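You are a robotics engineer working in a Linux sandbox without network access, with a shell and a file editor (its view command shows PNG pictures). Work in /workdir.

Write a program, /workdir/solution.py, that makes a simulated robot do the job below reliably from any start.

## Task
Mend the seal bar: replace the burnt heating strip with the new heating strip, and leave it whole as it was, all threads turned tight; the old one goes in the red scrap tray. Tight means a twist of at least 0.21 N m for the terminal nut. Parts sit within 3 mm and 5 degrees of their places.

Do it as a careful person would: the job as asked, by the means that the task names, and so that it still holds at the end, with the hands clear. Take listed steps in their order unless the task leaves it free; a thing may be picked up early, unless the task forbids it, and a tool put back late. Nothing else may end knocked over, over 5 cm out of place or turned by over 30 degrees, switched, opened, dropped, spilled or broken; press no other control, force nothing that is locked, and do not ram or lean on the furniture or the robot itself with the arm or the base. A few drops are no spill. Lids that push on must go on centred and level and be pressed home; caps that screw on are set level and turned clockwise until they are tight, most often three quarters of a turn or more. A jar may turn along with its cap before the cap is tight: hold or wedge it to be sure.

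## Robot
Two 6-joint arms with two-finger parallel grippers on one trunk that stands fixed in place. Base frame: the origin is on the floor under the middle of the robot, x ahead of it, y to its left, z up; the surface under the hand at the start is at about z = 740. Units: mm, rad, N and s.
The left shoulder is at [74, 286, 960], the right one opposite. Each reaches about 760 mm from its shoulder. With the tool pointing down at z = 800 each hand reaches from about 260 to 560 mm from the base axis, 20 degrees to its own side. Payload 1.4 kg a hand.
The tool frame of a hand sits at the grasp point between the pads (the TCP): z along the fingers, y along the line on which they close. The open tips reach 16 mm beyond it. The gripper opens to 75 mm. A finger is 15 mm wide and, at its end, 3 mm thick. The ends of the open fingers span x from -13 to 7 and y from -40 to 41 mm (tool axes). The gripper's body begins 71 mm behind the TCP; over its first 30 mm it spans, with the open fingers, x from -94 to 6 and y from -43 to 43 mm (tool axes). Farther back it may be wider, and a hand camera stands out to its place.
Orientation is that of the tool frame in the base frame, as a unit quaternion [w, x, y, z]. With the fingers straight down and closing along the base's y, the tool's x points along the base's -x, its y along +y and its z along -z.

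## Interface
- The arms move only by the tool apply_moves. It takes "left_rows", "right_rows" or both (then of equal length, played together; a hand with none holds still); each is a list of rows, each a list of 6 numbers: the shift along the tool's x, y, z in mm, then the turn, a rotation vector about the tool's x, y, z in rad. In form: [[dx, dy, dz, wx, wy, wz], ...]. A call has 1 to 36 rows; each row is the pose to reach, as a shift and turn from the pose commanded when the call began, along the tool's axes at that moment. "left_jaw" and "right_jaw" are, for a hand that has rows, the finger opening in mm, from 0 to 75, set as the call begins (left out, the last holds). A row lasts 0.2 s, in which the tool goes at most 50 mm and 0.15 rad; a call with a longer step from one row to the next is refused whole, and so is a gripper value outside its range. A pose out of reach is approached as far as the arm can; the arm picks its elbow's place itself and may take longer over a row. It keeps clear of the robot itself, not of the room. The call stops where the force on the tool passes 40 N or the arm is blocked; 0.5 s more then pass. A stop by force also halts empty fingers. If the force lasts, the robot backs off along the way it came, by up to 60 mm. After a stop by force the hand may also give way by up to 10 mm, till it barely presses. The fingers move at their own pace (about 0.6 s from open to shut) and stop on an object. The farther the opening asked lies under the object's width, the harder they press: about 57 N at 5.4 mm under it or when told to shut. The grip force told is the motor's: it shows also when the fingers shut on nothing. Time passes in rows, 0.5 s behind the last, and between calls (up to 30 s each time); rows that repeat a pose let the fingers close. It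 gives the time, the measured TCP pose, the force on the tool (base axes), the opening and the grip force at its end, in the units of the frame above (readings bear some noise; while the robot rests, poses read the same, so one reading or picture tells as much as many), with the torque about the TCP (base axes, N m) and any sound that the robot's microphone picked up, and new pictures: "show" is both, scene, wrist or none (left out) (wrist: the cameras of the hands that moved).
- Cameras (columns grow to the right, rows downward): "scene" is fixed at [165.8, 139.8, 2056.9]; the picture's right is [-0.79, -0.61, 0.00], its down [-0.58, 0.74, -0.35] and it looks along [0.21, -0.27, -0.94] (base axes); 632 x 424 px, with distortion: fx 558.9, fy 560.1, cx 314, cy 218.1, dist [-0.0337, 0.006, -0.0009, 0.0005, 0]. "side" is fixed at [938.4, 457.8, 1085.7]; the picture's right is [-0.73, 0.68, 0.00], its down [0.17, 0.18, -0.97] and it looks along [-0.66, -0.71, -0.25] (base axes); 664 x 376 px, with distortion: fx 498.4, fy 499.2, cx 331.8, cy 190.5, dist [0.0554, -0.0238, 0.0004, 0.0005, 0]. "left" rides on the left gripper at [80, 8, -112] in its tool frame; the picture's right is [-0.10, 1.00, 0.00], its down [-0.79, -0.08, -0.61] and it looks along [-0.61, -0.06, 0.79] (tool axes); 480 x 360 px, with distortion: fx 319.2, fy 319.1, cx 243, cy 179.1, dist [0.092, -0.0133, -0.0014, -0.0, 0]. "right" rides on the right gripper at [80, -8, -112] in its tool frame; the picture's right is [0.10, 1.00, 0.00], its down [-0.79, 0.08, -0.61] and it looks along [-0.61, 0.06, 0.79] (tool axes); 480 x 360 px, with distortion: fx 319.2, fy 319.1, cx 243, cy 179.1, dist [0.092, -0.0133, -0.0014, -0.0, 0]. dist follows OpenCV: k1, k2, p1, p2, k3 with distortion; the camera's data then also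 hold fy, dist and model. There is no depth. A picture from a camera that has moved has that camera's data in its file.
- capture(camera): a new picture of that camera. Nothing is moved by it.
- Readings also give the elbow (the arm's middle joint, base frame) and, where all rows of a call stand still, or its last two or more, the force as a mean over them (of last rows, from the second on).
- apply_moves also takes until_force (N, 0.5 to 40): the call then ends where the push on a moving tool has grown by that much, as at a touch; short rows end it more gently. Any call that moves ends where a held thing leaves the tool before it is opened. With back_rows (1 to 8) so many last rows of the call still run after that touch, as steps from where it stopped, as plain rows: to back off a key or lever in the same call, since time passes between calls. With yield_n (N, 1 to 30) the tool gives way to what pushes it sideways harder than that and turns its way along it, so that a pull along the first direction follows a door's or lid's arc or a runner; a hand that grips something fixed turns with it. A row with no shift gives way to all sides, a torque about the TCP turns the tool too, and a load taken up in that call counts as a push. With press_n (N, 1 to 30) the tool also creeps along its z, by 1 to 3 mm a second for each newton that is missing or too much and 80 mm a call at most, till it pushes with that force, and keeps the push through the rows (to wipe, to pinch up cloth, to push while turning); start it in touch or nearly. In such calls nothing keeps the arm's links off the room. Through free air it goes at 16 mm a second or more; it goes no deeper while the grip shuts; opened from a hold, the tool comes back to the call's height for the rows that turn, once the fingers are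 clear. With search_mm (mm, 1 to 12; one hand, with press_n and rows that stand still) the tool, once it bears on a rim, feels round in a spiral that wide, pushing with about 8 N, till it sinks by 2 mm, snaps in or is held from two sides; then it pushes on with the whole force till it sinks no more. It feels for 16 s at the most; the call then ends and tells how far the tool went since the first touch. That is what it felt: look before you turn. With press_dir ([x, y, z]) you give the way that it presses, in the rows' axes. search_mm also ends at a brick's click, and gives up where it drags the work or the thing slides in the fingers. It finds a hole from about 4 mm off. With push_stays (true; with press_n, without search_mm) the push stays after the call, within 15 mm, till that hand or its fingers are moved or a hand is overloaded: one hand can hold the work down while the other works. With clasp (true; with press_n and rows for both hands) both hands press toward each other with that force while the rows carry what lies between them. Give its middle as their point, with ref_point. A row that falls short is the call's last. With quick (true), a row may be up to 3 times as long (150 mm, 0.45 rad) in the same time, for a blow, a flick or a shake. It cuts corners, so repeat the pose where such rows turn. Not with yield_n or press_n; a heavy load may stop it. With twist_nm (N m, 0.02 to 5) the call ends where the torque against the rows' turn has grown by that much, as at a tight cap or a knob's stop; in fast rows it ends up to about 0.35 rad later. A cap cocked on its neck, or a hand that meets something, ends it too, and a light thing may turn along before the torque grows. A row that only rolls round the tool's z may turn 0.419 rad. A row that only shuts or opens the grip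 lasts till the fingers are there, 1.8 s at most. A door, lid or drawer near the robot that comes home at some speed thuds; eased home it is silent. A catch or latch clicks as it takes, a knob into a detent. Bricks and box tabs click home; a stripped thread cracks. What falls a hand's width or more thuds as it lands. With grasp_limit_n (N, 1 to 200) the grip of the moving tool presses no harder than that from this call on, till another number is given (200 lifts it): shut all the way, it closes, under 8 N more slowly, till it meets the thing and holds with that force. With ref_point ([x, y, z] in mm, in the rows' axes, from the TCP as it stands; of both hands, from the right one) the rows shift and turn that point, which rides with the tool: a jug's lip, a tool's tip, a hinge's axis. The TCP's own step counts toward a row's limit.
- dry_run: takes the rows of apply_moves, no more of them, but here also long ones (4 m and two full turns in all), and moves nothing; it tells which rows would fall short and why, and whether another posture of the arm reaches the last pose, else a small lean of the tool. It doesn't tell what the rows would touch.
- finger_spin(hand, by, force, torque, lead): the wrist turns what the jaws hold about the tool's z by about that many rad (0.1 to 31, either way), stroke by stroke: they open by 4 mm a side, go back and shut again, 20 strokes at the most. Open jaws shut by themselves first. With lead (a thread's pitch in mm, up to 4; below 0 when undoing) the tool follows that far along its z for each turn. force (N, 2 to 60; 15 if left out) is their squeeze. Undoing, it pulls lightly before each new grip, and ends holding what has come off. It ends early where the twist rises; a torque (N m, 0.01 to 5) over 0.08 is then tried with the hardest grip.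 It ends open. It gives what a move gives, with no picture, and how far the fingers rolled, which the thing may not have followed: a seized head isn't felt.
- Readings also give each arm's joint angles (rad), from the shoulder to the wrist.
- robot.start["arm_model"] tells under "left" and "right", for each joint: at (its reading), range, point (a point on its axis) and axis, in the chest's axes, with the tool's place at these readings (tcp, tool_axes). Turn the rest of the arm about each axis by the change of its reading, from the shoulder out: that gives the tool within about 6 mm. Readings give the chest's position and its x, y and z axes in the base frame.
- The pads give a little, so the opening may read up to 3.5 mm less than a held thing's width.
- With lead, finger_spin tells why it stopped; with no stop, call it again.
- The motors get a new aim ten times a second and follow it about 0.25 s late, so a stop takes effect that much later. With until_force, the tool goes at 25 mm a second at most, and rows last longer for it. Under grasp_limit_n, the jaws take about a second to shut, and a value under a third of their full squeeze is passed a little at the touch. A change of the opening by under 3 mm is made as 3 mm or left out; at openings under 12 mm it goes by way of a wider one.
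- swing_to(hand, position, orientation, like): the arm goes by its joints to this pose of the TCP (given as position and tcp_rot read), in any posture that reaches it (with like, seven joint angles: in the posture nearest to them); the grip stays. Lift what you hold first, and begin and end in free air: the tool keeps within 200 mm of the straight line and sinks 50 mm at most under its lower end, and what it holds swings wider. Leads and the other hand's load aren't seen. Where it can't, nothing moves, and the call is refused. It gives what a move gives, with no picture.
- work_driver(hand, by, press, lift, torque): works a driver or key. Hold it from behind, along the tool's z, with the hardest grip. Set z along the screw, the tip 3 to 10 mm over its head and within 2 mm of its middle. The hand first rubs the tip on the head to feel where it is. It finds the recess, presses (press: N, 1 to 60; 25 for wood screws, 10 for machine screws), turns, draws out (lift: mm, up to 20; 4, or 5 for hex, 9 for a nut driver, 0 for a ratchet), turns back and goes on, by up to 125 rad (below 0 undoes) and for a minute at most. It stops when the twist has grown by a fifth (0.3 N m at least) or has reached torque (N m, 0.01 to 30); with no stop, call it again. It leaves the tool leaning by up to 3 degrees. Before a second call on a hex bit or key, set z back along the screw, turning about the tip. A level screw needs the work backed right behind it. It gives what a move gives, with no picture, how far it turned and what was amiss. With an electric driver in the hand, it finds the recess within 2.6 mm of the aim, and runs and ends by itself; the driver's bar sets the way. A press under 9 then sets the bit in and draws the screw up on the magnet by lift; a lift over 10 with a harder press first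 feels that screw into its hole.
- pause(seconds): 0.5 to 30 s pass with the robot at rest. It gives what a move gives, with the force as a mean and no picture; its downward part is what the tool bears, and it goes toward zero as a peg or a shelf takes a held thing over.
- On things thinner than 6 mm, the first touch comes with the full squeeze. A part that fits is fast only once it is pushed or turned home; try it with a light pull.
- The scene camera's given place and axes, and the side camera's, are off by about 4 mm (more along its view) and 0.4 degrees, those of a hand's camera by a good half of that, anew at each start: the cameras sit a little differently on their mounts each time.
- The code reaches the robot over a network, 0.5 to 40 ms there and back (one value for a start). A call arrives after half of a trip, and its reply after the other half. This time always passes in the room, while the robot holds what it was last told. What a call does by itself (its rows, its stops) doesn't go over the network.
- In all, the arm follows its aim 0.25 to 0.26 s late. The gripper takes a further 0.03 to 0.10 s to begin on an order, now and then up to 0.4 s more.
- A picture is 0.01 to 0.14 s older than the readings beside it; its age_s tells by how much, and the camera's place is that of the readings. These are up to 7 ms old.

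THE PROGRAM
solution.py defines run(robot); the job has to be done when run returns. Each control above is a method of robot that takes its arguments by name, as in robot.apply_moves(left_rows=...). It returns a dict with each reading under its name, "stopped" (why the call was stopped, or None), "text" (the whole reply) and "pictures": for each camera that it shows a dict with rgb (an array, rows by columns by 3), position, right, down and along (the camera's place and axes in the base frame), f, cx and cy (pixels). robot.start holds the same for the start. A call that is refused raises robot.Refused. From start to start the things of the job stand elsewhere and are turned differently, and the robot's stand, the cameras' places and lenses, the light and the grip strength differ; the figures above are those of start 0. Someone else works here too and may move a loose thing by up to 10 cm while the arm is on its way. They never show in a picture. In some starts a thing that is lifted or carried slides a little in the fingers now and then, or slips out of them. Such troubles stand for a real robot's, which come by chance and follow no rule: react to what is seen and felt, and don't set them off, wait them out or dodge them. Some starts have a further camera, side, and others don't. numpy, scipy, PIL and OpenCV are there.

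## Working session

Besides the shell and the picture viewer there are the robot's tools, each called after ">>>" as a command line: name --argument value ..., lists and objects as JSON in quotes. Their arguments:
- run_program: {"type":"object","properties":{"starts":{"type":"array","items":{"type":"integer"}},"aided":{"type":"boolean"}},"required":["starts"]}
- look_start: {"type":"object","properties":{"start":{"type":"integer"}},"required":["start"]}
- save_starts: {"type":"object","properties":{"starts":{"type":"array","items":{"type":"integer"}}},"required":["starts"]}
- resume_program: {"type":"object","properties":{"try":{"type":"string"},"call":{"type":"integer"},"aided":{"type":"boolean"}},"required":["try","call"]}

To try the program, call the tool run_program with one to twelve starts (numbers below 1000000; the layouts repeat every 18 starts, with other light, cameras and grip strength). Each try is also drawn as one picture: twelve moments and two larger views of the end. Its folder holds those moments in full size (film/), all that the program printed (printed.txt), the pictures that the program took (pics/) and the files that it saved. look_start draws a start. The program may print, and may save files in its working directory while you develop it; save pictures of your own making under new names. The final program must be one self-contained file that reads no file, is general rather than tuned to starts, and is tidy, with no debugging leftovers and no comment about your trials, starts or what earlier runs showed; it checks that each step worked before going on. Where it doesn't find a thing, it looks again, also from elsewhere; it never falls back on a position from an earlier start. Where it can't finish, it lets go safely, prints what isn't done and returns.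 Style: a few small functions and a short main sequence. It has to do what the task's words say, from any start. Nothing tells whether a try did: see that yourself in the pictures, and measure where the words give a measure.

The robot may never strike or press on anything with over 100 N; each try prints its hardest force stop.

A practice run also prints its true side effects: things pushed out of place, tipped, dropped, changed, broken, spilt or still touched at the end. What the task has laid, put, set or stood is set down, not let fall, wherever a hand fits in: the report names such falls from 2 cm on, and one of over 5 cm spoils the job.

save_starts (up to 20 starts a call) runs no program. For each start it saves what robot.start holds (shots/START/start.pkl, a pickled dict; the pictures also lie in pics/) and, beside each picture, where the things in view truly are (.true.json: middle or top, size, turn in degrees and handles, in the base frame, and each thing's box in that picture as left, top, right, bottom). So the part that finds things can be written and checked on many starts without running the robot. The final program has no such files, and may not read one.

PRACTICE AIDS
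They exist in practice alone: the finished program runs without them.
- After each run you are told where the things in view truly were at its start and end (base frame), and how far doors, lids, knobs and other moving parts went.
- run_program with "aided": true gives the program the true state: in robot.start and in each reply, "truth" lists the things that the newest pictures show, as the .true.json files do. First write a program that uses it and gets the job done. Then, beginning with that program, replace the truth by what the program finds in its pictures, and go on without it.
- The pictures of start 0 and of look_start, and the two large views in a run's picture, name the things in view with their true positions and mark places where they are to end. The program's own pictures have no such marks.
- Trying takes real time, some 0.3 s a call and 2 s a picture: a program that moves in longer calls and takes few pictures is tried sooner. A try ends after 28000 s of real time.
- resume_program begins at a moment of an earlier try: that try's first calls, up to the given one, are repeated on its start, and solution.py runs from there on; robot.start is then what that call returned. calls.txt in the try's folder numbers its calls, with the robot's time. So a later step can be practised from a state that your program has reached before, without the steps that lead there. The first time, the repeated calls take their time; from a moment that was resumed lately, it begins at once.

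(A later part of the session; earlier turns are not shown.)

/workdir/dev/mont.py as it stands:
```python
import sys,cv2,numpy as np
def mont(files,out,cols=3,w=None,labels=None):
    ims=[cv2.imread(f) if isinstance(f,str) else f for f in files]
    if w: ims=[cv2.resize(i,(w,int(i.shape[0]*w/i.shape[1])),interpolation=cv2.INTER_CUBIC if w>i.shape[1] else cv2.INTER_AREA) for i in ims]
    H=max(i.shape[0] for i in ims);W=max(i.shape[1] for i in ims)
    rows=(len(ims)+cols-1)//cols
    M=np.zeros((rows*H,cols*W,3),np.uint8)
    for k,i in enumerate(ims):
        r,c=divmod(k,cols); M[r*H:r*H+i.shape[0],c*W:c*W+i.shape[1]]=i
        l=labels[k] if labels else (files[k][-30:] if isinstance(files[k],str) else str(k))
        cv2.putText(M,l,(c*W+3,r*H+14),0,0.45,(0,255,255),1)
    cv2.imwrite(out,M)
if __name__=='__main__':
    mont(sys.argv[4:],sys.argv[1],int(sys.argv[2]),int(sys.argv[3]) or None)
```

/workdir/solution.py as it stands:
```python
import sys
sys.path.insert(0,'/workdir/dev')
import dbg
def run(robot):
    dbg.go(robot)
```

```bash
cd /workdir; sed -n 820,1300p dev/main.py
```

```text
        arm.aside = None
        if not arm.errors.errors:
            ends = [carry(self.bar.place, (x, 0, 30)) for x in (-130, 130)]
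            for lean in LEANS[1:4]:
                end = min(ends, key=lambda e: abs(norm(e[:2] - arm.points[0, :2]) - 430))
                arm.goto(pinch(end, arm.bearing(end), lean) @ flat(z=-130))
                with suppress(Mishap):
                    return self.look(arm)

    # ------------------------------------------------------------ taking and putting

    def jammed(self, part, T):
        """Whether something stands where the open fingertips have to go to take the part."""
        tips = carry(T, [(x, side * (part.width(inv(part.place) @ T) / 2 + 7), 14) for x in (-7, 5) for side in ENDS])
        return (self.tops(tips, part) > np.maximum(tips[:, 2], part.corners()[:, 2].min()) + 2).any()

    def plan(self, part, places):
        """The arm, the grip, the turn of the part and the one of the places with which it is moved most easily."""
        heights, best = self.heights(part), (np.inf,)
        ways = sorted((norm((T - part.place)[:2, 3]) / 1000 + part.tail * abs(T[:3, 0] @ part.place[:3, 1]) / 35, k)
                      for k, T in enumerate(places))    # a long part had better not be swung round
        for lean, arm, (point, heading) in product(LEANS, self.arms, part.grips):
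            grip = pinch(point, heading, lean)
            cost, turn = min(((arm.effort(part.place @ t @ grip, heights), t) for t in part.turns), key=lambda c: c[0])
            cost += lean ** 2 + 0.1 * (arm.aside is not None) + 4 * self.jammed(part, part.place @ turn @ grip)
            for way, k in ways:
                if cost + way >= best[0]:
                    break
                best = min(best, (cost + way + arm.effort(places[k] @ grip, heights), arm, grip, turn, k), key=lambda b: b[0])
        if best[0] == np.inf:
            raise Mishap(f"neither arm can move the {part.name}")
        return best[1:]

    def approach(self, arm, part, grip):
        """Brings the open fingers round the part, looking on the way."""
        self.use(arm, part.place[:3, 3])
        high, arm.width = up(part.place @ grip @ flat(z=-40), 20), part.width(grip)
        arm.goto(up(high, max(0, TABLE + CARRY + 15 - high[2, 3])), jaw=arm.width + 16)
        self.look(arm, part)
        arm.goto(up(part.place @ grip, 18), pace=20)
        self.look(arm, part)
        arm.goto(part.place @ grip, pace=6)

    def take(self, arm, part, grip):
        self.approach(arm, part, grip)
        arm.move(jaw=0)
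        if not -4 < arm.opening - arm.width < 2:
            raise Mishap(f"the fingers missed the {part.name}")
        offset = gap(inv(arm.where()) @ part.place @ grip, np.eye(4)) * [1, 0, 1, 0, 1, 0]
        arm.hold = arm.gripped = nudge(np.eye(4), offset) @ inv(grip)
        arm.load, part.lay = part, part.place
        self.mounted = [other for other in self.mounted if other is not part]
        arm.rise(pace=7)
        self.look(arm)

    def let_go(self, arm, part):
        """Opens the fingers and looks whether the part stays at its place, or how it has tipped."""
        arm.move(arm.where())
        arm.move(up(arm.where(), 25), pace=10, jaw=arm.width + 16)
        if part.fallen():
            self.examine(part)
        else:
            self.look(arm, part)

    def put(self, arm, support, place):
        """Sets the load down at a place on the support. What has to end under the beam is slid there, tail first."""
        def over(height, slid=1.0):
            goal = support.place @ place
            way = max(0, BEAM[0] + 15 - carry(goal, (-arm.load.tail, 0, 0))[0]) / max(goal[0, 0], 0.5)
            return arm.holding(goal, height, (way * (1 - slid), 0), 25 * (way > 0 and height > 10))

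        arm.goto(over(CARRY - 5, 0))
        arm.goto(over(30, 0), pace=20)
        self.look(arm, *[support] * (support is self.tray))
        arm.goto(over(16, 0), over(16), pace=15)
        arm.move(over(10), over(-4), pace=5)
        self.let_go(arm, arm.unload(support.place @ place))

    def offset(self, part, seat):
        """Where a part, or the tail of a long one, is from a seat on the bar."""
        return carry(inv(self.bar.place @ seat) @ part.place, (-part.tail, 0, 0)) + (part.tail, 0, 0)

    def sink(self, arm, seat, at, rim, middle):
        """Taps round a spot till the load sinks below a rim, and gives the spot where it did."""
        for last, spot in zip([TAPS[0], *TAPS] + middle, TAPS + middle):
            arm.move(at(rim + 3.5, last), at(rim + 3.5, spot), at(rim - 6.5, spot), pace=4)
            if self.offset(arm.load, seat)[2] < rim - 3.7:
                return spot
        raise Mishap(f"the {arm.load.name} does not go on")

    def thread(self, arm, seat):
        """Lowers the load over a stud, or the cover over the strip, down to its seat. A long part goes tail first, as
        the camera shows that end; its far end sways as it sinks, till it catches."""
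        part, floor = arm.load, NUT_TURNS * (arm.load in self.nuts)
        top = part.rims[0] + 8

        def at(height, spot=(0, 0), far=None, sway=0.0):
            return arm.holding(self.bar.place @ seat, height, spot, max(top - height, 8) if far is None else far - height, sway)

        arm.goto(at(CARRY + 5 - seat[2, 3]))
        self.look(arm)
        arm.goto(at(top + 8 * (part is self.cover)), pace=12)
        if not self.look(arm):
            raise Mishap("the bar is not seen clearly")
        spot = -0.8 * (inv(self.bar.place @ seat) @ arm.where())[:2, 0]    # a load looks a little farther off than it is
        for rim in part.rims:
            spot = self.sink(arm, seat, at, rim, spot)
        if part.tail:
            arm.move(*[at(2 + (rim - 8) * 0.8 ** k, spot + (np.sin(1.3 * k), 0), top * (1 - k / 32),
                          5 * np.sin(0.8 * k) * np.sin(0.1 * k) ** 0.5) for k in range(32)])
            arm.move(at(-1.5, spot, far=-1), pace=5)
        else:
            arm.move(at(floor - 4, spot - (2.5 * (part in self.clamps), 0)), pace=3)    # keep a clamp off the cover's end
        self.look(arm)
        if (np.abs(self.offset(part, seat) - (0, 0, floor)) > (4.5, 4, 3.5)).any():
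            raise Mishap(f"the {part.name} does not go down")
        self.mounted.append(arm.unload(up(self.bar.place @ seat, floor)))
        if part is self.cover:
            self.centre(arm, seat)
        self.let_go(arm, part)
        if part.tail:
            self.check_far_end(part)

    def centre(self, arm, seat):
        """Slides the cover along the bar till it leaves room for both clamps."""
        for _ in range(4):
            self.look(arm, self.cover)
            miss, before = self.offset(self.cover, seat)[0], arm.where()
            if abs(miss) < 0.8:
                break
            arm.move(pose(-miss * self.cover.place[:3, 0]) @ before)
            self.cover.place = flat(*gap(arm.where(), before)[:2]) @ self.cover.place

    def check_far_end(self, part):
        level, R = part.place, part.place[:3, :3]
        lever = levered(R[:, 0] * part.tail) @ block_diag(R, R)
        self.pin(self.peer(part, [(part.tail - 10, 0, 0)]), part, lever @ leeway(0.5, 0.5, 0.1, 0, 3, 1) @ lever.T)
        if 2 * part.tail * part.place[2, 0] > 9:
            raise Mishap(f"the far end of the {part.name} is not down")
        part.place = level

    def transfer(self, part, support, places):
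        """Moves a part to one of the places on the support."""
        self.retrieve(part)
        arm, grip, turn, k = self.plan(part, [support.place @ place for place in places])
        part.place = part.place @ turn
        if support is not self.bar:
            part.refuge = support, places[k]
        elif part not in self.mounted:
            part.refuge = self.jig, inv(self.jig.place) @ part.place
        self.take(arm, part, grip)
        if support is self.bar:
            self.thread(arm, places[k])
        else:
            self.put(arm, support, places[k])

    def park(self, part):
        """Lays a part on the bench. The cover may also go on the strip rest, on the side that the new strip leaves free."""
        spots = self.spots(part)
        if part is self.cover:
            side = -np.sign((inv(self.rest.place) @ self.new.place)[1, 3])
            spots += [self.rest.place @ flat(0, 25 * side, 14) @ turn for turn in part.turns]
        self.transfer(part, self.jig, [inv(self.jig.place) @ spot for spot in spots])

    def scrapped(self):
        return not self.old.lost and (np.abs(carry(inv(self.tray.place), self.old.corners())) < (187, 39, 20)).all()

    def scrap(self):
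        if not self.scrapped():
            self.transfer(self.old, self.tray, [flat(z=5) @ turn for turn in self.old.turns])
        with suppress(Mishap):
            self.find([self.tray], self.tray.place)
        if not self.scrapped():
            raise Mishap("the burnt strip is not in the tray")

    def refit(self, part):
        self.transfer(part, self.bar, [part.seat @ turn for turn in part.turns])

    # ------------------------------------------------------------ the nuts

    def face(self, nut, way):
        """Brings the hand that can turn the nut farthest round it. Gives the arm and the grips of one stroke, which
        runs anticlockwise for the way 1 and clockwise for -1."""
        heights, options = self.heights(), []
        nut.place = pose(nut.place[:3, 3])
        for arm, lean in product(self.arms, LEANS):
            grips = [pinch(nut.grips[0][0], arm.bearing(nut.place[:3, 3]) + way * h, lean) for h in np.linspace(-1.2, 1.2, 19)]
            strains = np.array([arm.strain(nut.place @ grip, heights) for grip in grips])
            runs = label(strains < 2.2)[0]
            for run in range(1, runs.max() + 1):
                steps = np.flatnonzero(runs == run)
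                options.append((len(steps) / 8 - strains[steps].mean() - lean ** 2, arm, grips[steps[0]:steps[-1] + 1]))
        _, arm, grips = max(options, key=lambda o: o[0], default=(0, None, []))
        if len(grips) < 4:
            raise Mishap("neither arm can turn the nut")
        self.use(arm, nut.place[:3, 3])
        for grip in grips[-1], grips[len(grips) // 2]:
            arm.goto(up(nut.place @ grip, 38), jaw=nut.span[1] + 16)
            self.look(arm, nut)
        self.approach(arm, nut, grips[0])
        return arm, grips

    def stroke(self, arm, nut, grips, push=0.0, **options):
        """Shuts the fingers on the nut and turns it through the grips. Gives by how many turns."""
        before = arm.where()
        arm.move(*[up(nut.place @ grip, -push) for grip in grips[1:]], jaw=0, **options)
        if not -4 < arm.opening - arm.width < 2:
            raise Mishap("the fingers missed the nut")
        turns = gap(arm.where(), before)[5] / (2 * np.pi)
        nut.place = up(nut.place, turns)
        nut.place[2, 3] = np.clip(nut.place[2, 3], TABLE + nut.seat[2, 3], TABLE + nut.seat[2, 3] + NUT_TURNS)
        return abs(turns)

    def swing_back(self, arm, nut, grips):
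        """Opens the fingers and takes them back to the first grip, high enough to miss the clamp."""
        lifts = np.minimum(5, np.minimum(2.5 * np.arange(len(grips)), 1.5 * np.arange(len(grips))[::-1]))
        arm.move(*[up(nut.place @ grip, lift) for grip, lift in zip(grips[::-1], lifts)], jaw=arm.width + 12)

    def nut_height(self, arm, nut, clamp):
        """Lets go of the nut and sees how far it stands over its seat, and how the clamp under it is turned."""
        arm.move(up(arm.where(), 22), pace=10, jaw=arm.width + 16)
        self.look(arm, nut, clamp)
        return nut.place[2, 3] - TABLE - nut.seat[2, 3]

    def unscrew(self, nut, clamp, turns=NUT_TURNS + 0.5):
        arm, grips = self.face(nut, 1)
        done = self.stroke(arm, nut, grips, -0.3)
        while done < turns:
            self.swing_back(arm, nut, grips)
            done += self.stroke(arm, nut, grips, -0.3)
        if self.nut_height(arm, nut, clamp) < turns - 2.5:
            raise Mishap("the nut has not come up")

    def askew(self, clamp):
        return abs(gap(clamp.place, self.bar.place @ clamp.seat)[5]) > np.radians(3)

    def straighten(self, clamp):
        """Takes a clamp by its lip, beside the nut, and turns it into line with the bar."""
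        arm, grip = self.plan(clamp, [self.bar.place @ clamp.seat])[:2]
        self.approach(arm, clamp, flat(17) @ grip)
        clamp.place = self.bar.place @ clamp.seat
        arm.move(clamp.place @ flat(17) @ grip, jaw=0)
        self.let_go(arm, clamp)

    def creep(self, arm, nut, end):
        """Turns on in small steps, up to the grip `end` at most. Once the twist is reached, it adds a little more and
        tells so."""
        def turned(T, angle):
            return pose(nut.place[:3, 3]) @ flat(yaw=-angle) @ pose(-nut.place[:3, 3]) @ T

        T = arm.where()
        while arm.twist < TIGHT:
            if gap(T, nut.place @ end)[5] < 0.04:
                return False
            T = turned(T, 0.06)
            arm.move(T)
        arm.move(turned(T, 0.08))
        arm.move(arm.where())
        return True

    def tighten(self, nut, clamp):
        if nut.lost and self.offset(nut, nut.seat)[2] > NUT_TURNS - 1:
            self.refit(nut)
        if self.askew(clamp):
            self.unscrew(nut, clamp, 0.3)
            self.straighten(clamp)
        arm, grips = self.face(nut, -1)
        turns, tight = 0.0, False
        while not tight and turns < NUT_TURNS + 3:
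            if turns:
                self.swing_back(arm, nut, grips)
            turns += self.stroke(arm, nut, grips, 2.0 if turns < 1.5 else 0.5, twist=0.2)
            tight = self.creep(arm, nut, grips[-1])
        if self.nut_height(arm, nut, clamp) > 2.5 or not tight:
            raise Mishap("the nut has not come tight")
        if self.askew(clamp):
            raise Mishap("the clamp has turned under the nut")

    # ------------------------------------------------------------ mishaps

    def withdraw(self, but=None):
        for arm in self.arms:
            if arm is not but and arm.aside != 0:
                arm.tuck()

    def free_hands(self):
        """Opens the fingers; what they still hold is set down first."""
        for arm in self.arms:
            if arm.holds():
                support, place = arm.load.refuge
                arm.rise()
                if support.lost:
                    arm.goto(arm.holding(arm.load.lay, TABLE + CARRY - arm.load.lay[2, 3]))
                    support.lost = False
                    self.find([support], support.place)
                self.put(arm, support, place)
            elif arm.aside is None:
                if arm.load:
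                    arm.unload(arm.load.lay).lost = True
                arm.move(jaw=max(45, arm.opening))

    def retrieve(self, part):
        """Finds a part that has dropped or was moved, and stands it upright. If it shows nowhere, it is looked for at
        its last place again."""
        if part.lost:
            last, part.place = part.place, flat(z=TABLE)
            self.mounted = [other for other in self.mounted if other is not part]
            try:
                self.find([part], least=0.35)
            except Mishap:
                part.place, part.lost, part.astray = last, False, False
        for _ in range(5):
            if part.fallen() and not part.tail:
                self.tumble(part)
        if part.place[2, 2] < 0.8:
            raise Mishap(f"the {part.name} lies the wrong way up")

    def tumble(self, part):
        """Moves a fallen part to a free spot, and on the way turns it as far towards upright as the hand can lean."""
        heights, spots, options = self.heights(part), self.spots(part), []
        sides = [(part.place @ flat(yaw=k * np.pi / 6))[:3, 1] for k in range(0, 12, 1 if part in self.nuts else 3)]
        for arm in self.arms:
            efforts = [sum(arm.effort(spot @ pinch((0, 0, 6), 0, t), heights) for t in TILTS[[0, -1]]) for spot in spots]
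            for side, before in product([side for side in sides if abs(side[2]) < 0.4], TILTS):
                T = pinch(carry(part.place, part.core) - (0, 0, 4), np.arctan2(-side[0], side[1]), before)
                cost = 0.2 * min(efforts) + arm.effort(T, heights) + 4 * self.jammed(part, T) + 10 * abs(side[2])
                for after in TILTS:
                    goal = spots[np.argmin(efforts)] @ pinch((0, 0, 0), 0, after) @ inv(T) @ part.place
                    options.append((cost + 4 * np.arccos(np.clip(goal[2, 2], -1, 1)), arm, inv(part.place) @ T, goal))
        cost, arm, grip, goal = min(options, key=lambda option: option[0])
        if cost == np.inf:
            raise Mishap(f"neither arm can pick up the {part.name}")
        part.refuge = self.jig, inv(self.jig.place) @ part.resting(goal, TABLE)
        self.take(arm, part, grip)
        self.put(arm, *part.refuge)

    def persist(self, step, *parts):
        """Does a step. After a mishap it frees the hands and starts the step over."""
        for attempt in range(ATTEMPTS):
            try:
                if attempt:
                    self.free_hands()
                for arm in self.arms if attempt == 2 else []:
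                    arm.rise()
                    arm.errors = Errors()
                return step(*parts)
            except Mishap as mishap:
                print(mishap)
        raise Mishap(f"giving up after {ATTEMPTS} attempts")


def steps_of(bench):
    steps = [("find the parts", bench.survey)]
    for nut, clamp in zip(bench.nuts, bench.clamps):
        steps += [("unscrew a nut", bench.unscrew, nut, clamp), ("lay it aside", bench.park, nut)]
    steps += [("take off a clamp", bench.park, clamp) for clamp in bench.clamps]
    steps += [("take off the cover", bench.park, bench.cover), ("scrap the burnt strip", bench.scrap)]
    steps += [("fit the new strip", bench.refit, bench.new), ("put the cover back", bench.refit, bench.cover)]
    steps += [("put a clamp back", bench.refit, clamp) for clamp in bench.clamps]
    for nut, clamp in zip(bench.nuts, bench.clamps):
        steps += [("put a nut back", bench.refit, nut), ("tighten it", bench.tighten, nut, clamp)]
    return steps


def run(robot):
    bench = Bench(robot)
    steps = steps_of(bench)
    try:
        while steps:
            bench.persist(*steps[0][1:])
            steps.pop(0)
    except (Mishap, robot.Refused) as mishap:
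        print(f"{mishap}; not done:", ", ".join(step[0] for step in steps))
    for finish in bench.free_hands, bench.withdraw:
        with suppress(Mishap, robot.Refused):
            finish()
```

```bash
cd /workdir; cat dev/dbg.py; cat dev/show.sh; cat dev/sol.sh; cat dev/ed.py; ls; ls runs 2>/dev/null | tail -20
```

```text
"dev wrapper: logging, overlays, checkpoints"
import sys,time,pickle,traceback
sys.path.insert(0,'/workdir/dev')
import main
from main import *
np.set_printoptions(suppress=True,precision=1,linewidth=220)
deg=np.radians
def overlay(view, movers, others=(), k=2, gain=0.7):
    o = Outline(view, list(movers), list(others))
    im = cv2.resize((255 * (view.rgb[..., ::-1] / 255) ** gain).astype(np.uint8), None, fx=k, fy=k, interpolation=cv2.INTER_CUBIC)
    if len(o.P):
        off, found = o.measure(2.5)
        for p, d, f in zip(view.pixels(o.xy), off, found):
            cv2.circle(im, tuple(np.round(((p + .5) * k - .5) * 8).astype(int)), 8, (255, 0, 0) if f > .4 and abs(d) < 1 else (0, 0, 255), -1, cv2.LINE_AA, 3)
    return im
def six(v): return '(%.1f %.1f %.1f|%.1f %.1f %.1f)'%(*v[:3],*np.degrees(v[3:]))
def yaw_of(T): return np.degrees(np.arctan2(T[1,0],T[0,0]))
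class Logged:
    def __init__(s, robot):
        s.robot, s.start, s.Refused, s.log, s.n = robot, robot.start, robot.Refused, [dict(call='start', r=robot.start,n=0)], 0
    def __getattr__(s, name):
        if name.startswith('__'): raise AttributeError(name)
        def f(**kw):
            r = getattr(s.robot, name)(**kw); s.n += 1
            s.log.append(dict(call=name, kw=kw, r=r, n=s.n))
            odd=[k for k in r if ' ' in k and not k.startswith(('left_','right_','chest','stops so far')) and 'joints allow' not in k]
            if r.get('stopped') or odd: say('  !!',s.n,r.get('stopped'),[(k,r[k]) for k in odd if k!=r.get('stopped')][:4])
            return r
        return f
    def __reduce__(s): return (type(None), ())
    def truths(s,*names):
        r=[l['r'] for l in s.log if 'truth' in l['r'] and l['r'].get('pictures')]
        return [(t['name'][:9],t.get('centre'),t.get('yaw'),t.get('tilt')) for t in r[-1]['truth'] if 'centre' in t and any(n in t['name'] for n in names)] if r else ''
OUT=None;R=None;last={};FITS=[]
SOLIDS={'jig':'JIG','seal bar':'BAR','scrap tray':'TRAY','strip rest':'REST','new strip':'NEW_STRIP','burnt strip':'OLD_STRIP','cover':'COVER','end clamp':'CLAMP','terminal nut':'NUT','palm':'PALM'}
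def slim(p): return (p.name+('' if p.name!='finger' else '+' if p.solids[0].corners[:,1].max()>1 else '-'),p.place.copy())
def fat(name,place): return Part(name,main.FINGERS[1 if name[-1]=='+' else -1] if name.startswith('finger') else getattr(main,SOLIDS[name]),place)
def records(run):
    log={l['n']:l['r'] for l in pickle.load(open(f'/workdir/runs/{run}/log.pkl','rb'))}
    for f in pickle.load(open(f'/workdir/runs/{run}/fits.pkl','rb')):
        r=log[f['n']]
        if not r.get('pictures'): continue
        f['view']=View(list(r['pictures'].values())[0],f['place']);f['truth']=r.get('truth');f['camera']=list(r['pictures'])[0]
        f['movers']=[fat(*p) for p in f['movers']];f['others']=[fat(*p) for p in f['others']];yield f
def say(*a):
    print(*a,file=OUT,flush=True)
def patch(cls,name):
    def deco(f):
        old=getattr(cls,name)
        setattr(cls,name,lambda *a,**k:f(old,*a,**k))
    return deco
@patch(main,'fit')
def _(old,view,movers,*a,**k):
    r=old(view,movers,*a,**k);last.setdefault('fits',[]).append((movers[0].name,r[1]))
    FITS.append(dict(n=R.n if R else 0,place=view.place.copy(),movers=[slim(p) for p in movers],others=[slim(p) for p in a[0]],args=a[1:],kw=k,result=r));return r
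@patch(main,'search')
def _(old,view,movers,*a):
    rs=list(old(view,movers,*a));say('  search',movers[0].name,' | '.join('%.2f %s %.1f'%(w,(m@movers[0].place)[:3,3],yaw_of(m@movers[0].place)) for w,m in rs));return rs
@patch(Arm,'sight')
def _(old,A,movers,others,doubt,*a):
    T=A.where();m=old(A,movers,others,doubt,*a);sh=last['fits'][-1][1];P=movers[0].place
    if sh: last['line']+=' | %s %.2f'%(movers[0].name[:9],sh)+('' if m is None else ' arm'+six(gap(A.where(),T)) if movers[0].name=='jig' else ' %.1f %.1f %.1f %.1f°'%(*gap(m@P,P)[:3],np.degrees(gap(m@P,P)[5]))+(' pitch %.1f'%np.degrees((m@P)[2,0]) if abs((m@P)[2,0])>1e-3 else ''))
    return m
@patch(Arm,'sight_load')
def _(old,A,others):
    F=flat(z=12);H=A.gripped
    try: old(A,others)
    finally: last['line']+=' | load %.2f %.2f '%tuple(f[1] for f in last['fits'][-2:])+six(gap(inv(F)@A.hold@inv(H)@F,np.eye(4)))
@patch(Arm,'picture')
def _(old,A):
    m=A.mount;old(A);last['view']=v=A.view
    if not A.errors.errors: say('  fingers %.2f'%last['fits'][-1][1],six(gap(A.mount,m)))
    return v
@patch(Bench,'look')
def _(old,B,A,*t,**k):
    last['line']=''
    try: return old(B,A,*t,**k)
    finally:
        if A.load:
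            P=inv(B.bar.place)@A.load.place;e={'new strip':-158,'cover':-144}.get(A.load.name,0)
            if abs(P[1,3])<10: last['line']+=' at %s'%carry(P,(e,0,0))+(' far %s'%carry(P,(-e,0,0)) if e else '')
        say('  look',R.n,last['line']+'');last['line']=None;cv2.imwrite(f'ov_{R.n:03d}.jpg',overlay(last['view'],B.parts,A.hand()))
@patch(Arm,'move')
def _(old,A,*g,**k):
    try: return old(A,*g,**k)
    finally:
        r=R.log[-1]['r']
        if VERBOSE and k.get('pace')!=4 and (k.get('pace',35)<8 or len(g)>2 or not g or VERBOSE>1) and A.side+'_opening' in r:
            say('    move',R.n,A.side[0],six(gap(A.where(),g[-1])) if g else '','F',np.array(r[A.side+'_ft_force']),'M %.2f jaw %.1f'%(A.twist,A.opening))
@patch(Bench,'plan')
def _(old,B,part,places):
    t=time.time();A,grip,turn,k=r=old(B,part,places);P=places[k]
    say('  plan %.1fs'%(time.time()-t),A.side,'lean %.0f'%np.degrees(np.arccos(-grip[2,2])),'grip',grip[:3,3],'to',P[:3,3],'%.0f'%yaw_of(P));return r
@patch(Bench,'face')
def _(old,B,nut,way):
    A,g=r=old(B,nut,way);say('  face',A.side,'lean %.0f'%np.degrees(np.arccos(-g[0][2,2])),len(g));return r
VERBOSE=1
def _mishap(self,*a):
    Exception.__init__(self,*a);say('  MISHAP',R.n,*a,'<'.join(f.name for f in traceback.extract_stack()[-2:-9:-1] if f.filename.endswith('main.py')))
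Mishap.__init__=_mishap
@patch(Bench,'offset')
def _(old,B,part,seat):
    P=inv(B.bar.place@seat)@part.place;say('    at',old(B,part,seat),carry(P,(part.tail,0,0)) if part.tail else '');return old(B,part,seat)
def lie(P): return '%s yaw %.0f z-axis %s'%(P[:3,3],yaw_of(P),np.round(P[:3,2]*100).astype(int))
@patch(Bench,'pin')
def _(old,B,A,part,*a):
    if last.get('line') is not None: return old(B,A,part,*a)
    last['line']='';n0=len(FITS);t=time.time()
    try: return old(B,A,part,*a)
    finally:
        best={}
        for f in FITS[n0:-1]:
            P=f['movers'][0][1];k=(*np.round(P[2,:3],1).tolist(),);best[k]=max(best.get(k,0),f['result'][1])
        if len(FITS)>n0+10: del FITS[n0:-1]
        say('  pin',R.n,'%.0fs'%(time.time()-t),last['line'],lie(part.place),'astray'*int(part.astray),{k:round(float(v),2) for k,v in best.items()},R.truths(part.name[-3:]));last['line']=None
        cv2.imwrite(f'ov_{R.n:03d}.jpg',overlay(A.view,B.parts,A.hand()))
@patch(Bench,'take')
def _(old,B,A,part,grip):
    if part.fallen() and not part.tail:
        G=part.refuge[0].place@part.refuge[1];say('  tumble',A.side,'lean %.0f -> %.0f'%tuple(np.degrees(np.arcsin((P@grip)[2,0]*-1)) for P in (part.place,G)),'to',lie(G))
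    return old(B,A,part,grip)
def go(robot,resume=None,until=None,extra=None,back=0):
    global OUT,R
    OUT=open('dbg.txt','w');R=robot=Logged(robot);first=0
    try:
        if resume:
            R.n=resume[1];first,B=pickle.load(open('/workdir/runs/%s/ck_%d.pkl'%resume,'rb'));B.robot=R;first-=back
            for A in B.arms:
                A.robot=R
                if 'tucked' in A.__dict__: A.aside=0 if A.__dict__.pop('tucked') else None
            F=Bench(type('X',(),dict(start=pickle.load(open('/workdir/shots/0/start.pkl','rb')))))
            def allparts(b): return [b.jig,b.bar,b.tray,b.rest,b.new,b.old,b.cover,*b.clamps,*b.nuts]
            for p,f in zip(allparts(B),allparts(F)): p.__dict__.update({k:v for k,v in f.__dict__.items() if k!='place' and (k not in ('lay','refuge','lost','astray') or k not in p.__dict__)})
            for o,f in [(B,F),*zip(B.arms,F.arms)]: o.__dict__.update({k:v for k,v in f.__dict__.items() if k not in o.__dict__})
        else: B=Bench(R)
        steps=steps_of(B)
        for k in range(first,until or len(steps)):
            name,step,*parts=steps[k];say('STEP',k,name,'n=%d t=%.0f'%(R.n,R.log[-1]['r'].get('t',0)))
            B.persist(step,*parts)
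            say('  truth',R.truths('heating','cover','end clamp','terminal'))
            for A in B.arms: A.view=None
            pickle.dump((k+1,B),open(f'ck_{R.n}.pkl','wb'))
        if extra: extra(B)
        else: B.withdraw()
        say('DONE')
    except Exception as e:
        say(traceback.format_exc());print('FAILED',repr(e))
    finally:
        pickle.dump(R.log,open('log.pkl','wb'));pickle.dump(FITS,open('fits.pkl','wb'))
TRACE=0
def trace(A,what):
    if TRACE:
        r=R.capture(camera=A.side);cv2.imwrite(f'tr_{R.n:03d}.jpg',r['pictures'][A.side]['rgb'][...,::-1])
        say('    trace',R.n,what,'tip z %.1f'%carry(A.where(),(0,0,14.7))[2],R.truths('end clamp','terminal'))
@patch(Bench,'stroke')
def _(old,B,A,*a,**k):
    r=old(B,A,*a,**k);trace(A,'stroke');return r
@patch(Bench,'swing_back')
def _(old,B,A,*a,**k):
    r=old(B,A,*a,**k);trace(A,'back');return r
#!/bin/bash
# compact view of a dbg.txt: drops the routine nut strokes
f=/workdir/runs/$1/dbg.txt
awk -v from=${2:-0} -v to=${3:-99} '/^STEP/{k=$2; nut=($0~/unscrew|tighten/); c=0} {if(k<from||k>to)next} /^    move/{if(nut){c++; buf[c%6]=$0; if(c<=3)print; next}} {if(nut&&c>3){for(i=(c-5>4?c-5:4);i<=c;i++)print buf[i%6]; c=0} print}' $f | cut -c1-${4:-250}
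#!/bin/bash
cat > /workdir/solution.py <<X
import sys
sys.path.insert(0,'/workdir/dev')
import dbg
def run(robot):
    dbg.go(robot$1)
X
date
"tiny editing helpers for main.py"
s=open('/workdir/dev/main.py').read()
def sub(old,new,count=1):
    global s
    assert s.count(old)>=1,old
    s=s.replace(old,new,count)
def between(a,b,new):
    global s
    i=s.index(a);j=s.index(b,i) if b else len(s)
    s=s[:i]+new+s[j:]
def save(): open('/workdir/dev/main.py','w').write(s)
dev
pics
runs
shots
solution.py
start0
view
032_start17
032_start2
032_start4
032_start7
032_start8
032_start9
033_start56
033_start58
033_start61
033_start62
033_start63
033_start65
033_start66
033_start67
033_start68
033_start69
033_start70
033_start71
c1
replay
```

```bash
cd /workdir; for s in 62 67; do echo == $s; dev/show.sh 033_start$s 0 2 260 | head -40; done
```

```text
== 62
STEP 0 find the parts n=0 t=0
  search jig 0.82 [445.  -59.8 740. ] 44.7 | 0.76 [444.8 -59.9 740. ] 44.8 | 0.62 [405.2 -99.3 740. ] 44.8 | 0.75 [445.2 -59.6 740. ] 44.7
  search scrap tray 0.88 [414.9  79.2 740. ] 41.9 | 0.87 [414.9  79.1 740. ] 41.9 | 0.86 [415.   79.3 740. ] 41.9 | 0.76 [448.1 109.  740. ] 41.9
  search new strip 0.82 [ 475.7 -157.8  754. ] 45.3 | 0.38 [ 730.4 -112.   754. ] -24.6 | 0.30 [453. -73. 754.] 44.9 | 0.37 [ 441.1 -133.2  754. ] 62.4
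  search strip rest 0.87 [ 493.  -174.7  740. ] 45.4 | 0.54 [ 595.8 -197.7  740. ] 45.4 | 0.53 [ 580.2 -213.7  740. ] 45.5 | 0.54 [ 620.6 -172.3  740. ] 45.7
  truth [('new heati', [470.0, -163.0, 756.0], -134.0, 0), ('non-stick', [439.0, -64.0, 775.0], -135.0, 0), ('end clamp', [546.0, 42.0, 787.0], -135.0, 0), ('end clamp', [333.0, -171.0, 787.0], 45.0, 0), ('terminal ', [551.0, 47.0, 802.0], -135.0, 0), ('termin
STEP 1 unscrew a nut n=3 t=0
  MISHAP 4 the left arm cannot reach its goal track<move<goto<use<face
    move 5 l  F [-1.   1.7 -0.6] M -0.01 jaw 45.0
  MISHAP 5 the left arm cannot reach its goal track<move<goto<use<face
    move 6 l  F [-2.   1.2 -1.7] M -0.02 jaw 45.0
  MISHAP 6 the left arm cannot reach its goal track<move<goto<use<face
    move 7 l  F [-1.8  1.7 -1.6] M -0.02 jaw 45.0
  MISHAP 7 the left arm cannot reach its goal track<move<goto<use<face
    move 8 l  F [-1.1  1.7 -0.9] M -0.03 jaw 45.0
  MISHAP 8 the left arm cannot reach its goal track<move<goto<use<face
    move 9 l  F [-1.3  2.  -0.4] M -0.01 jaw 45.0
  MISHAP 9 the left arm cannot reach its goal track<move<goto<use<face
  MISHAP 9 giving up after 6 attempts persist
Traceback (most recent call last):
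  File "/workdir/dev/dbg.py", line 139, in go
    B.persist(step,*parts)
    ~~~~~~~~~^^^^^^^^^^^^^
  File "/workdir/dev/main.py", line 1168, in persist
    raise Mishap(f"giving up after {ATTEMPTS} attempts")
main.Mishap: giving up after 6 attempts

== 67
STEP 0 find the parts n=0 t=0
  search jig 0.76 [ 440.4 -137.   740. ] 45.3 | 0.60 [ 426.8 -150.7  740. ] 45.4 | 0.69 [ 440.2 -137.1  740. ] 45.4 | 0.56 [ 405.1 -172.8  740. ] 45.4
  search scrap tray 0.78 [ 316.1 -112.4  740. ] 49.6 | 0.77 [ 315.8 -112.8  740. ] 49.6 | 0.68 [334.8 -90.4 740. ] 49.6 | 0.67 [ 292.2 -140.4  740. ] 49.5
  search new strip 0.75 [ 495.6 -196.2  754. ] 43.1 | 0.39 [ 538.5 -314.6  754. ] -3.8 | 0.36 [ 637.3 -177.6  754. ] -67.0 | 0.34 [ 568.9 -235.1  754. ] -34.5
  search strip rest 0.87 [ 513.  -213.9  740. ] 43.1 | 0.58 [ 573.7 -320.7  740. ] 55.2 | 0.56 [ 597.5 -286.7  740. ] 55.2 | 0.41 [ 613.8 -276.   740. ] 43.9
  truth [('new heati', [494.0, -194.0, 756.0], -137.0, 0), ('non-stick', [439.0, -135.0, 775.0], -135.0, 0), ('end clamp', [546.0, -29.0, 787.0], -135.0, 0), ('end clamp', [333.0, -242.0, 787.0], 45.0, 0), ('terminal ', [551.0, -23.0, 802.0], -135.0, 0), ('ter
STEP 1 unscrew a nut n=3 t=0
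  MISHAP 4 the right arm cannot reach its goal track<move<goto<use<face
    move 5 r  F [ 0.2 -0.1 -0.8] M 0.03 jaw 44.8
  MISHAP 5 the right arm cannot reach its goal track<move<goto<use<face
    move 6 r  F [ 0.1 -0.6 -0.2] M 0.03 jaw 44.8
  MISHAP 6 the right arm cannot reach its goal track<move<goto<use<face
    move 7 r  F [0.3 0.6 0.1] M 0.01 jaw 44.8
  MISHAP 7 the right arm cannot reach its goal track<move<goto<use<face
    move 8 r  F [ 0.3 -0.3  0.4] M 0.00 jaw 44.8
  MISHAP 8 the right arm cannot reach its goal track<move<goto<use<face
    move 9 r  F [0.4 0.7 0.6] M -0.03 jaw 44.8
  MISHAP 9 the right arm cannot reach its goal track<move<goto<use<face
  MISHAP 9 giving up after 6 attempts persist
Traceback (most recent call last):
  File "/workdir/dev/dbg.py", line 139, in go
    B.persist(step,*parts)
    ~~~~~~~~~^^^^^^^^^^^^^
  File "/workdir/dev/main.py", line 1168, in persist
    raise Mishap(f"giving up after {ATTEMPTS} attempts")
main.Mishap: giving up after 6 attempts
```

```bash
cd /workdir; dev/show.sh 033_start70 5 6 260 | head -60
```

```text
STEP 5 take off a clamp n=132 t=0
  plan 2.1s right lean 22 grip [ 6.4 -0.  18.1] to [ 390. -400.  740.] 158
  look 135  | jig 0.70 arm(0.3 0.7 0.4|0.2 -0.1 0.0) | seal bar 0.71 0.9 -0.4 0.0 0.2° | end clamp 0.66 -0.2 -1.0 0.0 -0.0°
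  look 137  | jig 0.83 arm(-0.7 1.4 0.6|0.2 0.1 0.2) | seal bar 0.84 0.6 0.1 0.0 -0.1° | end clamp 0.70 0.3 -0.5 0.0 20.4°
    move 138 r (-22.9 19.8 11.8|-0.2 0.9 4.9) F [-7.4 -1.1 11.1] M -0.07 jaw 41.0
    move 139 r  F [-4.2 -1.6  9.5] M -0.04 jaw 0.0
  MISHAP 139 the fingers missed the end clamp take<transfer<park<persist
    move 140 r  F [-7.  -1.4 11.2] M -0.10 jaw 45.1
  plan 0.7s right lean 22 grip [ 6.4 -0.  18.1] to [ 390. -400.  740.] 158
  look 143  | jig 0.73 arm(-1.2 0.6 -0.6|0.0 0.2 -0.0) | seal bar 0.69 1.0 -0.1 0.0 -0.0° | end clamp 0.55 0.1 -0.5 0.0 14.7°
  look 145  | jig 0.66 arm(0.3 1.0 0.5|0.2 -0.1 0.2) | seal bar 0.64 -0.0 -0.4 0.0 -0.3° | end clamp 0.69 1.6 0.3 0.0 15.0°
    move 146 r (-23.4 16.2 10.9|-1.2 0.8 4.3) F [-8.1 -3.2 11.9] M -0.13 jaw 42.2
    move 147 r  F [-3.2 -1.7 10.9] M -0.06 jaw 0.0
  MISHAP 147 the fingers missed the end clamp take<transfer<park<persist
    move 148 r  F [-5.  -0.8 12.9] M -0.09 jaw 44.4
  plan 0.6s right lean 22 grip [ 6.4 -0.  18.1] to [ 390. -400.  740.] 158
  fingers 0.87 (-0.3 0.0 0.4|0.0 0.0 -0.0)
  look 151  | jig 0.61 arm(-0.4 -15.5 -4.3|-3.1 2.5 3.5) | seal bar 0.47 -0.1 -0.7 0.0 -0.2°
  look 153  | jig 0.66 arm(-1.0 -0.7 0.7|-0.2 -0.2 0.0) | seal bar 0.58 0.2 -0.8 0.0 -0.1° | end clamp 0.60 0.0 0.6 0.0 5.3°
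  look 155  | jig 0.68 arm(-0.8 0.8 1.3|0.1 0.1 0.3) | seal bar 0.58 0.8 -0.8 0.0 -0.0° | end clamp 0.64 0.1 0.5 0.0 -33.8°
    move 156 r (-26.1 12.5 10.9|-1.9 1.8 4.3) F [-7.5 -2.9 14.5] M -0.18 jaw 41.5
    move 157 r  F [-4.9 -2.8 10.3] M -0.10 jaw 0.0
  MISHAP 157 the fingers missed the end clamp take<transfer<park<persist
    move 158 r  F [-6.3 -2.5 13. ] M -0.17 jaw 45.1
  plan 0.6s right lean 22 grip [ 6.4 -0.  18.1] to [ 390. -400.  740.] 158
  look 161  | jig 0.69 arm(-0.6 -0.6 -1.0|-0.2 0.2 -0.0) | seal bar 0.53 0.8 -0.5 0.0 -0.1° | end clamp 0.66 -0.6 0.5 0.0 21.7°
  look 163  | jig 0.71 arm(-0.1 0.7 1.4|0.0 -0.1 0.2) | seal bar 0.63 1.3 -0.6 0.0 0.0° | end clamp 0.65 -0.6 0.4 0.0 -19.0°
    move 164 r (-21.3 13.2 11.8|-1.3 0.8 3.8) F [-7.8 -2.1 12.3] M -0.10 jaw 42.0
    move 165 r  F [-6.2 -3.5 12.4] M -0.02 jaw 0.0
  MISHAP 165 the fingers missed the end clamp take<transfer<park<persist
    move 166 r  F [-6.8 -0.7 12.5] M -0.10 jaw 45.1
  plan 0.6s right lean 22 grip [ 6.4 -0.  18.1] to [ 390. -400.  740.] 158
  look 169  | jig 0.69 arm(-0.5 -0.6 -0.7|-0.1 0.2 0.0) | seal bar 0.55 1.0 -0.4 0.0 -0.1° | end clamp 0.61 -0.1 -0.0 0.0 -25.2°
  look 171  | jig 0.69 arm(-0.6 0.4 0.6|0.1 0.1 0.2) | seal bar 0.58 1.1 -0.6 0.0 0.0° | end clamp 0.63 0.5 -0.0 0.0 14.9°
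    move 172 r (-19.1 11.4 12.0|-1.5 0.6 3.4) F [-8.7 -1.7 12.9] M -0.14 jaw 42.5
    move 173 r  F [-7.  -4.5 12.2] M -0.05 jaw 0.0
  MISHAP 173 the fingers missed the end clamp take<transfer<park<persist
    move 174 r  F [-7.1 -2.5 12.7] M -0.08 jaw 45.4
  plan 0.6s right lean 22 grip [ 6.4 -0.  18.1] to [ 390. -400.  740.] 158
  look 177  | jig 0.72 arm(-0.7 0.0 -0.4|-0.0 0.1 0.1) | seal bar 0.60 0.7 -0.7 0.0 -0.0° | end clamp 0.76 -0.4 -0.5 0.0 2.1°
  look 179  | jig 0.70 arm(0.3 -0.1 0.1|0.0 -0.0 -0.0) | seal bar 0.60 0.9 -0.7 0.0 0.0° | end clamp 0.64 0.6 -0.1 -0.0 4.7°
    move 180 r (-17.8 10.6 11.8|-0.9 0.9 2.5) F [-7.5 -1.2 15.7] M -0.21 jaw 42.2
    move 181 r  F [-4.  -4.2 10.3] M -0.08 jaw 5.3
  MISHAP 181 the fingers missed the end clamp take<transfer<park<persist
  MISHAP 181 giving up after 6 attempts persist
Traceback (most recent call last):
  File "/workdir/dev/dbg.py", line 139, in go
    B.persist(step,*parts)
    ~~~~~~~~~^^^^^^^^^^^^^
  File "/workdir/dev/main.py", line 1168, in persist
    raise Mishap(f"giving up after {ATTEMPTS} attempts")
main.Mishap: giving up after 6 attempts
```

```bash
cd /workdir; ls runs/033_start70 | head -80 | tr '\n' ' '; ls runs/033_start70/film; python dev/mont.py view/a.jpg 2 760 runs/033_start70/ov_135.jpg runs/033_start70/ov_137.jpg runs/033_start70/ov_143.jpg runs/033_start70/ov_145.jpg; dev/show.sh 033_start70 0 4 230 | grep -v '^    move' | head -50
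```

```text
calls.txt ck_116.pkl ck_132.pkl ck_3.pkl ck_52.pkl ck_69.pkl dbg.txt film film.png fits.pkl log.pkl ov_006.jpg ov_008.jpg ov_010.jpg ov_012.jpg ov_014.jpg ov_052.jpg ov_055.jpg ov_057.jpg ov_061.jpg ov_064.jpg ov_069.jpg ov_072.jpg ov_074.jpg ov_076.jpg ov_078.jpg ov_116.jpg ov_118.jpg ov_120.jpg ov_124.jpg ov_127.jpg ov_132.jpg ov_135.jpg ov_137.jpg ov_143.jpg ov_145.jpg ov_151.jpg ov_153.jpg ov_155.jpg ov_161.jpg ov_163.jpg ov_169.jpg ov_171.jpg ov_177.jpg ov_179.jpg pics printed.txt solution.py 00_0s.png
01_26s.png
02_58s.png
03_86s.png
04_115s.png
05_153s.png
06_181s.png
07_231s.png
08_272s.png
09_330s.png
10_414s.png
11_485s.png
STEP 0 find the parts n=0 t=0
  search jig 0.83 [ 365.9 -210.1  740. ] 45.0 | 0.68 [ 378.7 -197.3  740. ] 45.0 | 0.77 [ 365.9 -210.1  740. ] 45.0 | 0.67 [ 344.8 -231.2  740. ] 45.0
  search scrap tray 0.88 [356.4 -63.6 740. ] 43.2 | 0.87 [356.6 -63.4 740. ] 43.2 | 0.80 [336.5 -82.4 740. ] 43.3 | 0.77 [382.8 -38.8 740. ] 43.2
  search new strip 0.78 [ 477.5 -231.5  754. ] 38.9 | 0.33 [ 477.1 -324.   754. ] -43.8 | 0.30 [ 363. -226.  754.] 44.9 | 0.34 [ 496.9 -306.1  754. ] -53.2
  search strip rest 0.86 [ 492.7 -250.9  740. ] 38.9 | 0.58 [ 526.2 -361.9  740. ] 44.4 | 0.41 [ 582.4 -321.3  740. ] -51.4 | 0.39 [ 567.2 -334.3  740. ] -48.1
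  truth [('new heati', [479.0, -227.0, 756.0], -141.0, 0), ('non-stick', [368.0, -206.0, 775.0], -135.0, 0), ('end clamp', [475.0, -99.0, 787.0], -135.0, 0), ('end clamp', [262.0, -312.0, 787.0], 45.0, 0), ('terminal ', [480.0, -9
STEP 1 unscrew a nut n=3 t=0
  fingers 0.91 (-2.7 -0.3 -0.5|0.0 -0.0 -0.0)
  look 6  | jig 0.85 arm(-0.7 -14.4 -2.8|-3.7 2.8 3.3) | seal bar 0.84 0.1 0.2 0.0 -0.1°
  look 8  | jig 0.66 arm(2.9 -3.0 0.3|-0.5 0.0 -0.8) | seal bar 0.66 -0.4 0.7 0.0 -0.2° | terminal  0.80 0.6 -0.2 0.2 0.0°
  look 10  | jig 0.71 arm(-1.3 0.6 -0.9|-0.2 0.3 0.0) | seal bar 0.65 0.1 0.2 0.0 0.0° | terminal  0.81 -0.2 0.5 -0.4 0.0°
  look 12  | jig 0.65 arm(-1.7 2.4 1.9|0.5 0.3 0.1) | seal bar 0.68 -0.2 -0.9 0.0 -0.1° | terminal  0.68 0.3 0.5 -0.5 0.0°
  look 14  | jig 0.69 arm(-0.1 1.0 0.7|0.1 0.1 0.1) | seal bar 0.66 0.5 -0.4 0.0 -0.0° | terminal  0.62 -0.3 -0.7 0.4 -0.0°
  face right lean 12 19
  look 52  | jig 0.60 arm(-0.3 -0.1 -2.2|-0.0 0.1 0.7) | seal bar 0.70 0.1 0.2 0.0 0.1° | terminal  0.84 0.1 -0.1 -0.1 -0.0° | end clamp 0.72 -0.7 -0.2 0.0 19.7°
  truth [('new heati', [479.0, -227.0, 756.0], -141.0, 0), ('non-stick', [368.0, -206.0, 775.0], -135.0, 0), ('end clamp', [474.0, -99.0, 787.0], -136.0, 0), ('end clamp', [262.0, -313.0, 787.0], 45.0, 0), ('terminal ', [480.0, -9
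STEP 2 lay it aside n=52 t=0
  plan 1.4s right lean 30 grip [-5.6  0.  20.2] to [540. -40. 740.] 23
  look 55  | jig 0.75 arm(-1.7 -0.7 -0.6|-0.1 0.3 0.3) | seal bar 0.70 -0.1 0.5 0.0 -0.1° | terminal  0.78 0.4 0.4 -0.2 0.0°
  look 57  | jig 0.69 arm(0.4 -1.3 0.6|-0.1 -0.1 -0.1) | seal bar 0.64 0.2 0.7 0.0 -0.1° | terminal  0.71 0.3 0.1 -0.4 0.0°
  look 61  | jig 0.78 arm(-0.1 -0.5 -0.4|-0.1 0.0 0.0) | seal bar 0.73 -0.1 0.5 0.0 -0.0° | load 0.59 0.68 (-0.5 0.1 -0.0|-0.0 0.0 0.0) at [157.4   0.4  87.3]
  look 64  | jig 0.57 arm(-0.5 0.4 -0.7|0.0 0.1 0.0) | seal bar 0.62 -0.0 0.1 0.0 0.1° | load 0.62 0.68 (-0.5 0.1 -0.0|-0.0 0.1 0.0) at [238.9  -1.6  26.4]
  look 69  | jig 0.60 arm(-0.2 -0.6 -1.4|-0.0 0.1 -0.1) | seal bar 0.59 -0.4 0.2 0.0 0.0° | terminal  0.61 -3.1 -0.4 0.0 -0.8°
  truth [('new heati', [479.0, -227.0, 756.0], -141.0, 0), ('non-stick', [367.0, -206.0, 775.0], -135.0, 0), ('end clamp', [474.0, -99.0, 787.0], -136.0, 0), ('end clamp', [262.0, -313.0, 787.0], 45.0, 0), ('terminal ', [539.0, -3
STEP 3 unscrew a nut n=69 t=0
  look 72  | jig 0.75 arm(0.9 1.7 -2.9|-0.3 -0.9 -0.1) | seal bar 0.72 -0.3 -0.1 0.0 0.1° | terminal  0.81 -0.2 -0.2 -0.3 -0.0°
  look 74  | jig 0.85 arm(1.9 -1.1 0.4|-0.2 -0.6 -0.3) | seal bar 0.85 0.1 0.1 0.0 0.1° | terminal  0.79 -0.1 -0.0 -0.7 0.0°
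  look 76  | jig 0.78 arm(1.8 -0.4 0.8|0.1 -0.4 -0.4) | seal bar 0.74 -0.1 0.2 0.0 0.3° | terminal  0.80 -0.3 0.0 0.2 -0.0°
  look 78  | jig 0.72 arm(0.5 -0.3 0.5|0.2 -0.0 -0.2) | seal bar 0.68 0.1 0.0 0.0 0.2° | terminal  0.82 0.0 -0.3 0.2 0.0°
  face right lean 0 19
  look 116  | jig 0.78 arm(0.5 -0.9 0.1|-0.3 -0.1 0.1) | seal bar 0.74 0.4 -0.1 0.0 -0.1° | terminal  0.82 0.5 0.0 0.0 0.0° | end clamp 0.53 1.2 0.1 0.0 20.3°
  truth [('new heati', [479.0, -227.0, 756.0], -141.0, 0), ('non-stick', [368.0, -206.0, 775.0], -135.0, 0), ('end clamp', [475.0, -100.0, 787.0], -135.0, 0), ('end clamp', [263.0, -313.0, 787.0], 45.0, 0), ('terminal ', [539.0, -
STEP 4 lay it aside n=116 t=0
  plan 0.4s right lean 12 grip [-3.   0.  20.9] to [ 300. -400.  740.] -23
  !! 117 None [('right hand out of reach, approached as far as the arm can', "row 10 (row 10: the arm would meet the robot's body; short by 4.0 mm and 0.105 rad)")]
  look 118  | jig 0.80 arm(-1.2 1.0 -0.6|0.2 0.1 0.3) | seal bar 0.76 0.7 -0.3 0.0 -0.1° | terminal  0.80 0.1 0.4 -1.7 0.0°
  look 120  | jig 0.76 arm(-0.0 -0.6 0.2|-0.1 -0.1 -0.2) | seal bar 0.70 0.9 -0.3 0.0 -0.1° | terminal  0.82 0.4 0.0 0.1 -0.0°
  look 124  | jig 0.81 arm(-0.4 0.1 -0.1|-0.0 0.1 -0.0) | seal bar 0.77 1.0 -0.4 0.0 -0.1° | load 0.69 0.70 (-1.1 0.1 -0.1|0.0 0.2 -0.0) at [-158.1   -1.4   85.4]
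  look 127  | jig 0.84 arm(1.0 0.7 -0.4|0.3 0.0 0.4) | seal bar 0.89 0.9 -0.3 0.0 -0.1° | load 0.59 0.74 (-0.9 0.1 2.5|-0.1 1.4 0.0)
  look 132  | jig 0.81 arm(0.1 -1.3 -0.4|-0.2 0.0 -0.2) | seal bar 0.84 0.6 -0.2 0.0 -0.0° | terminal  0.76 4.2 3.0 0.0 1.0°
  truth [('new heati', [479.0, -227.0, 756.0], -141.0, 0), ('non-stick', [368.0, -206.0, 775.0], -135.0, 0), ('end clamp', [475.0, -100.0, 787.0], -135.0, 0), ('end clamp', [263.0, -313.0, 787.0], 45.0, 0), ('terminal ', [539.0, -
```

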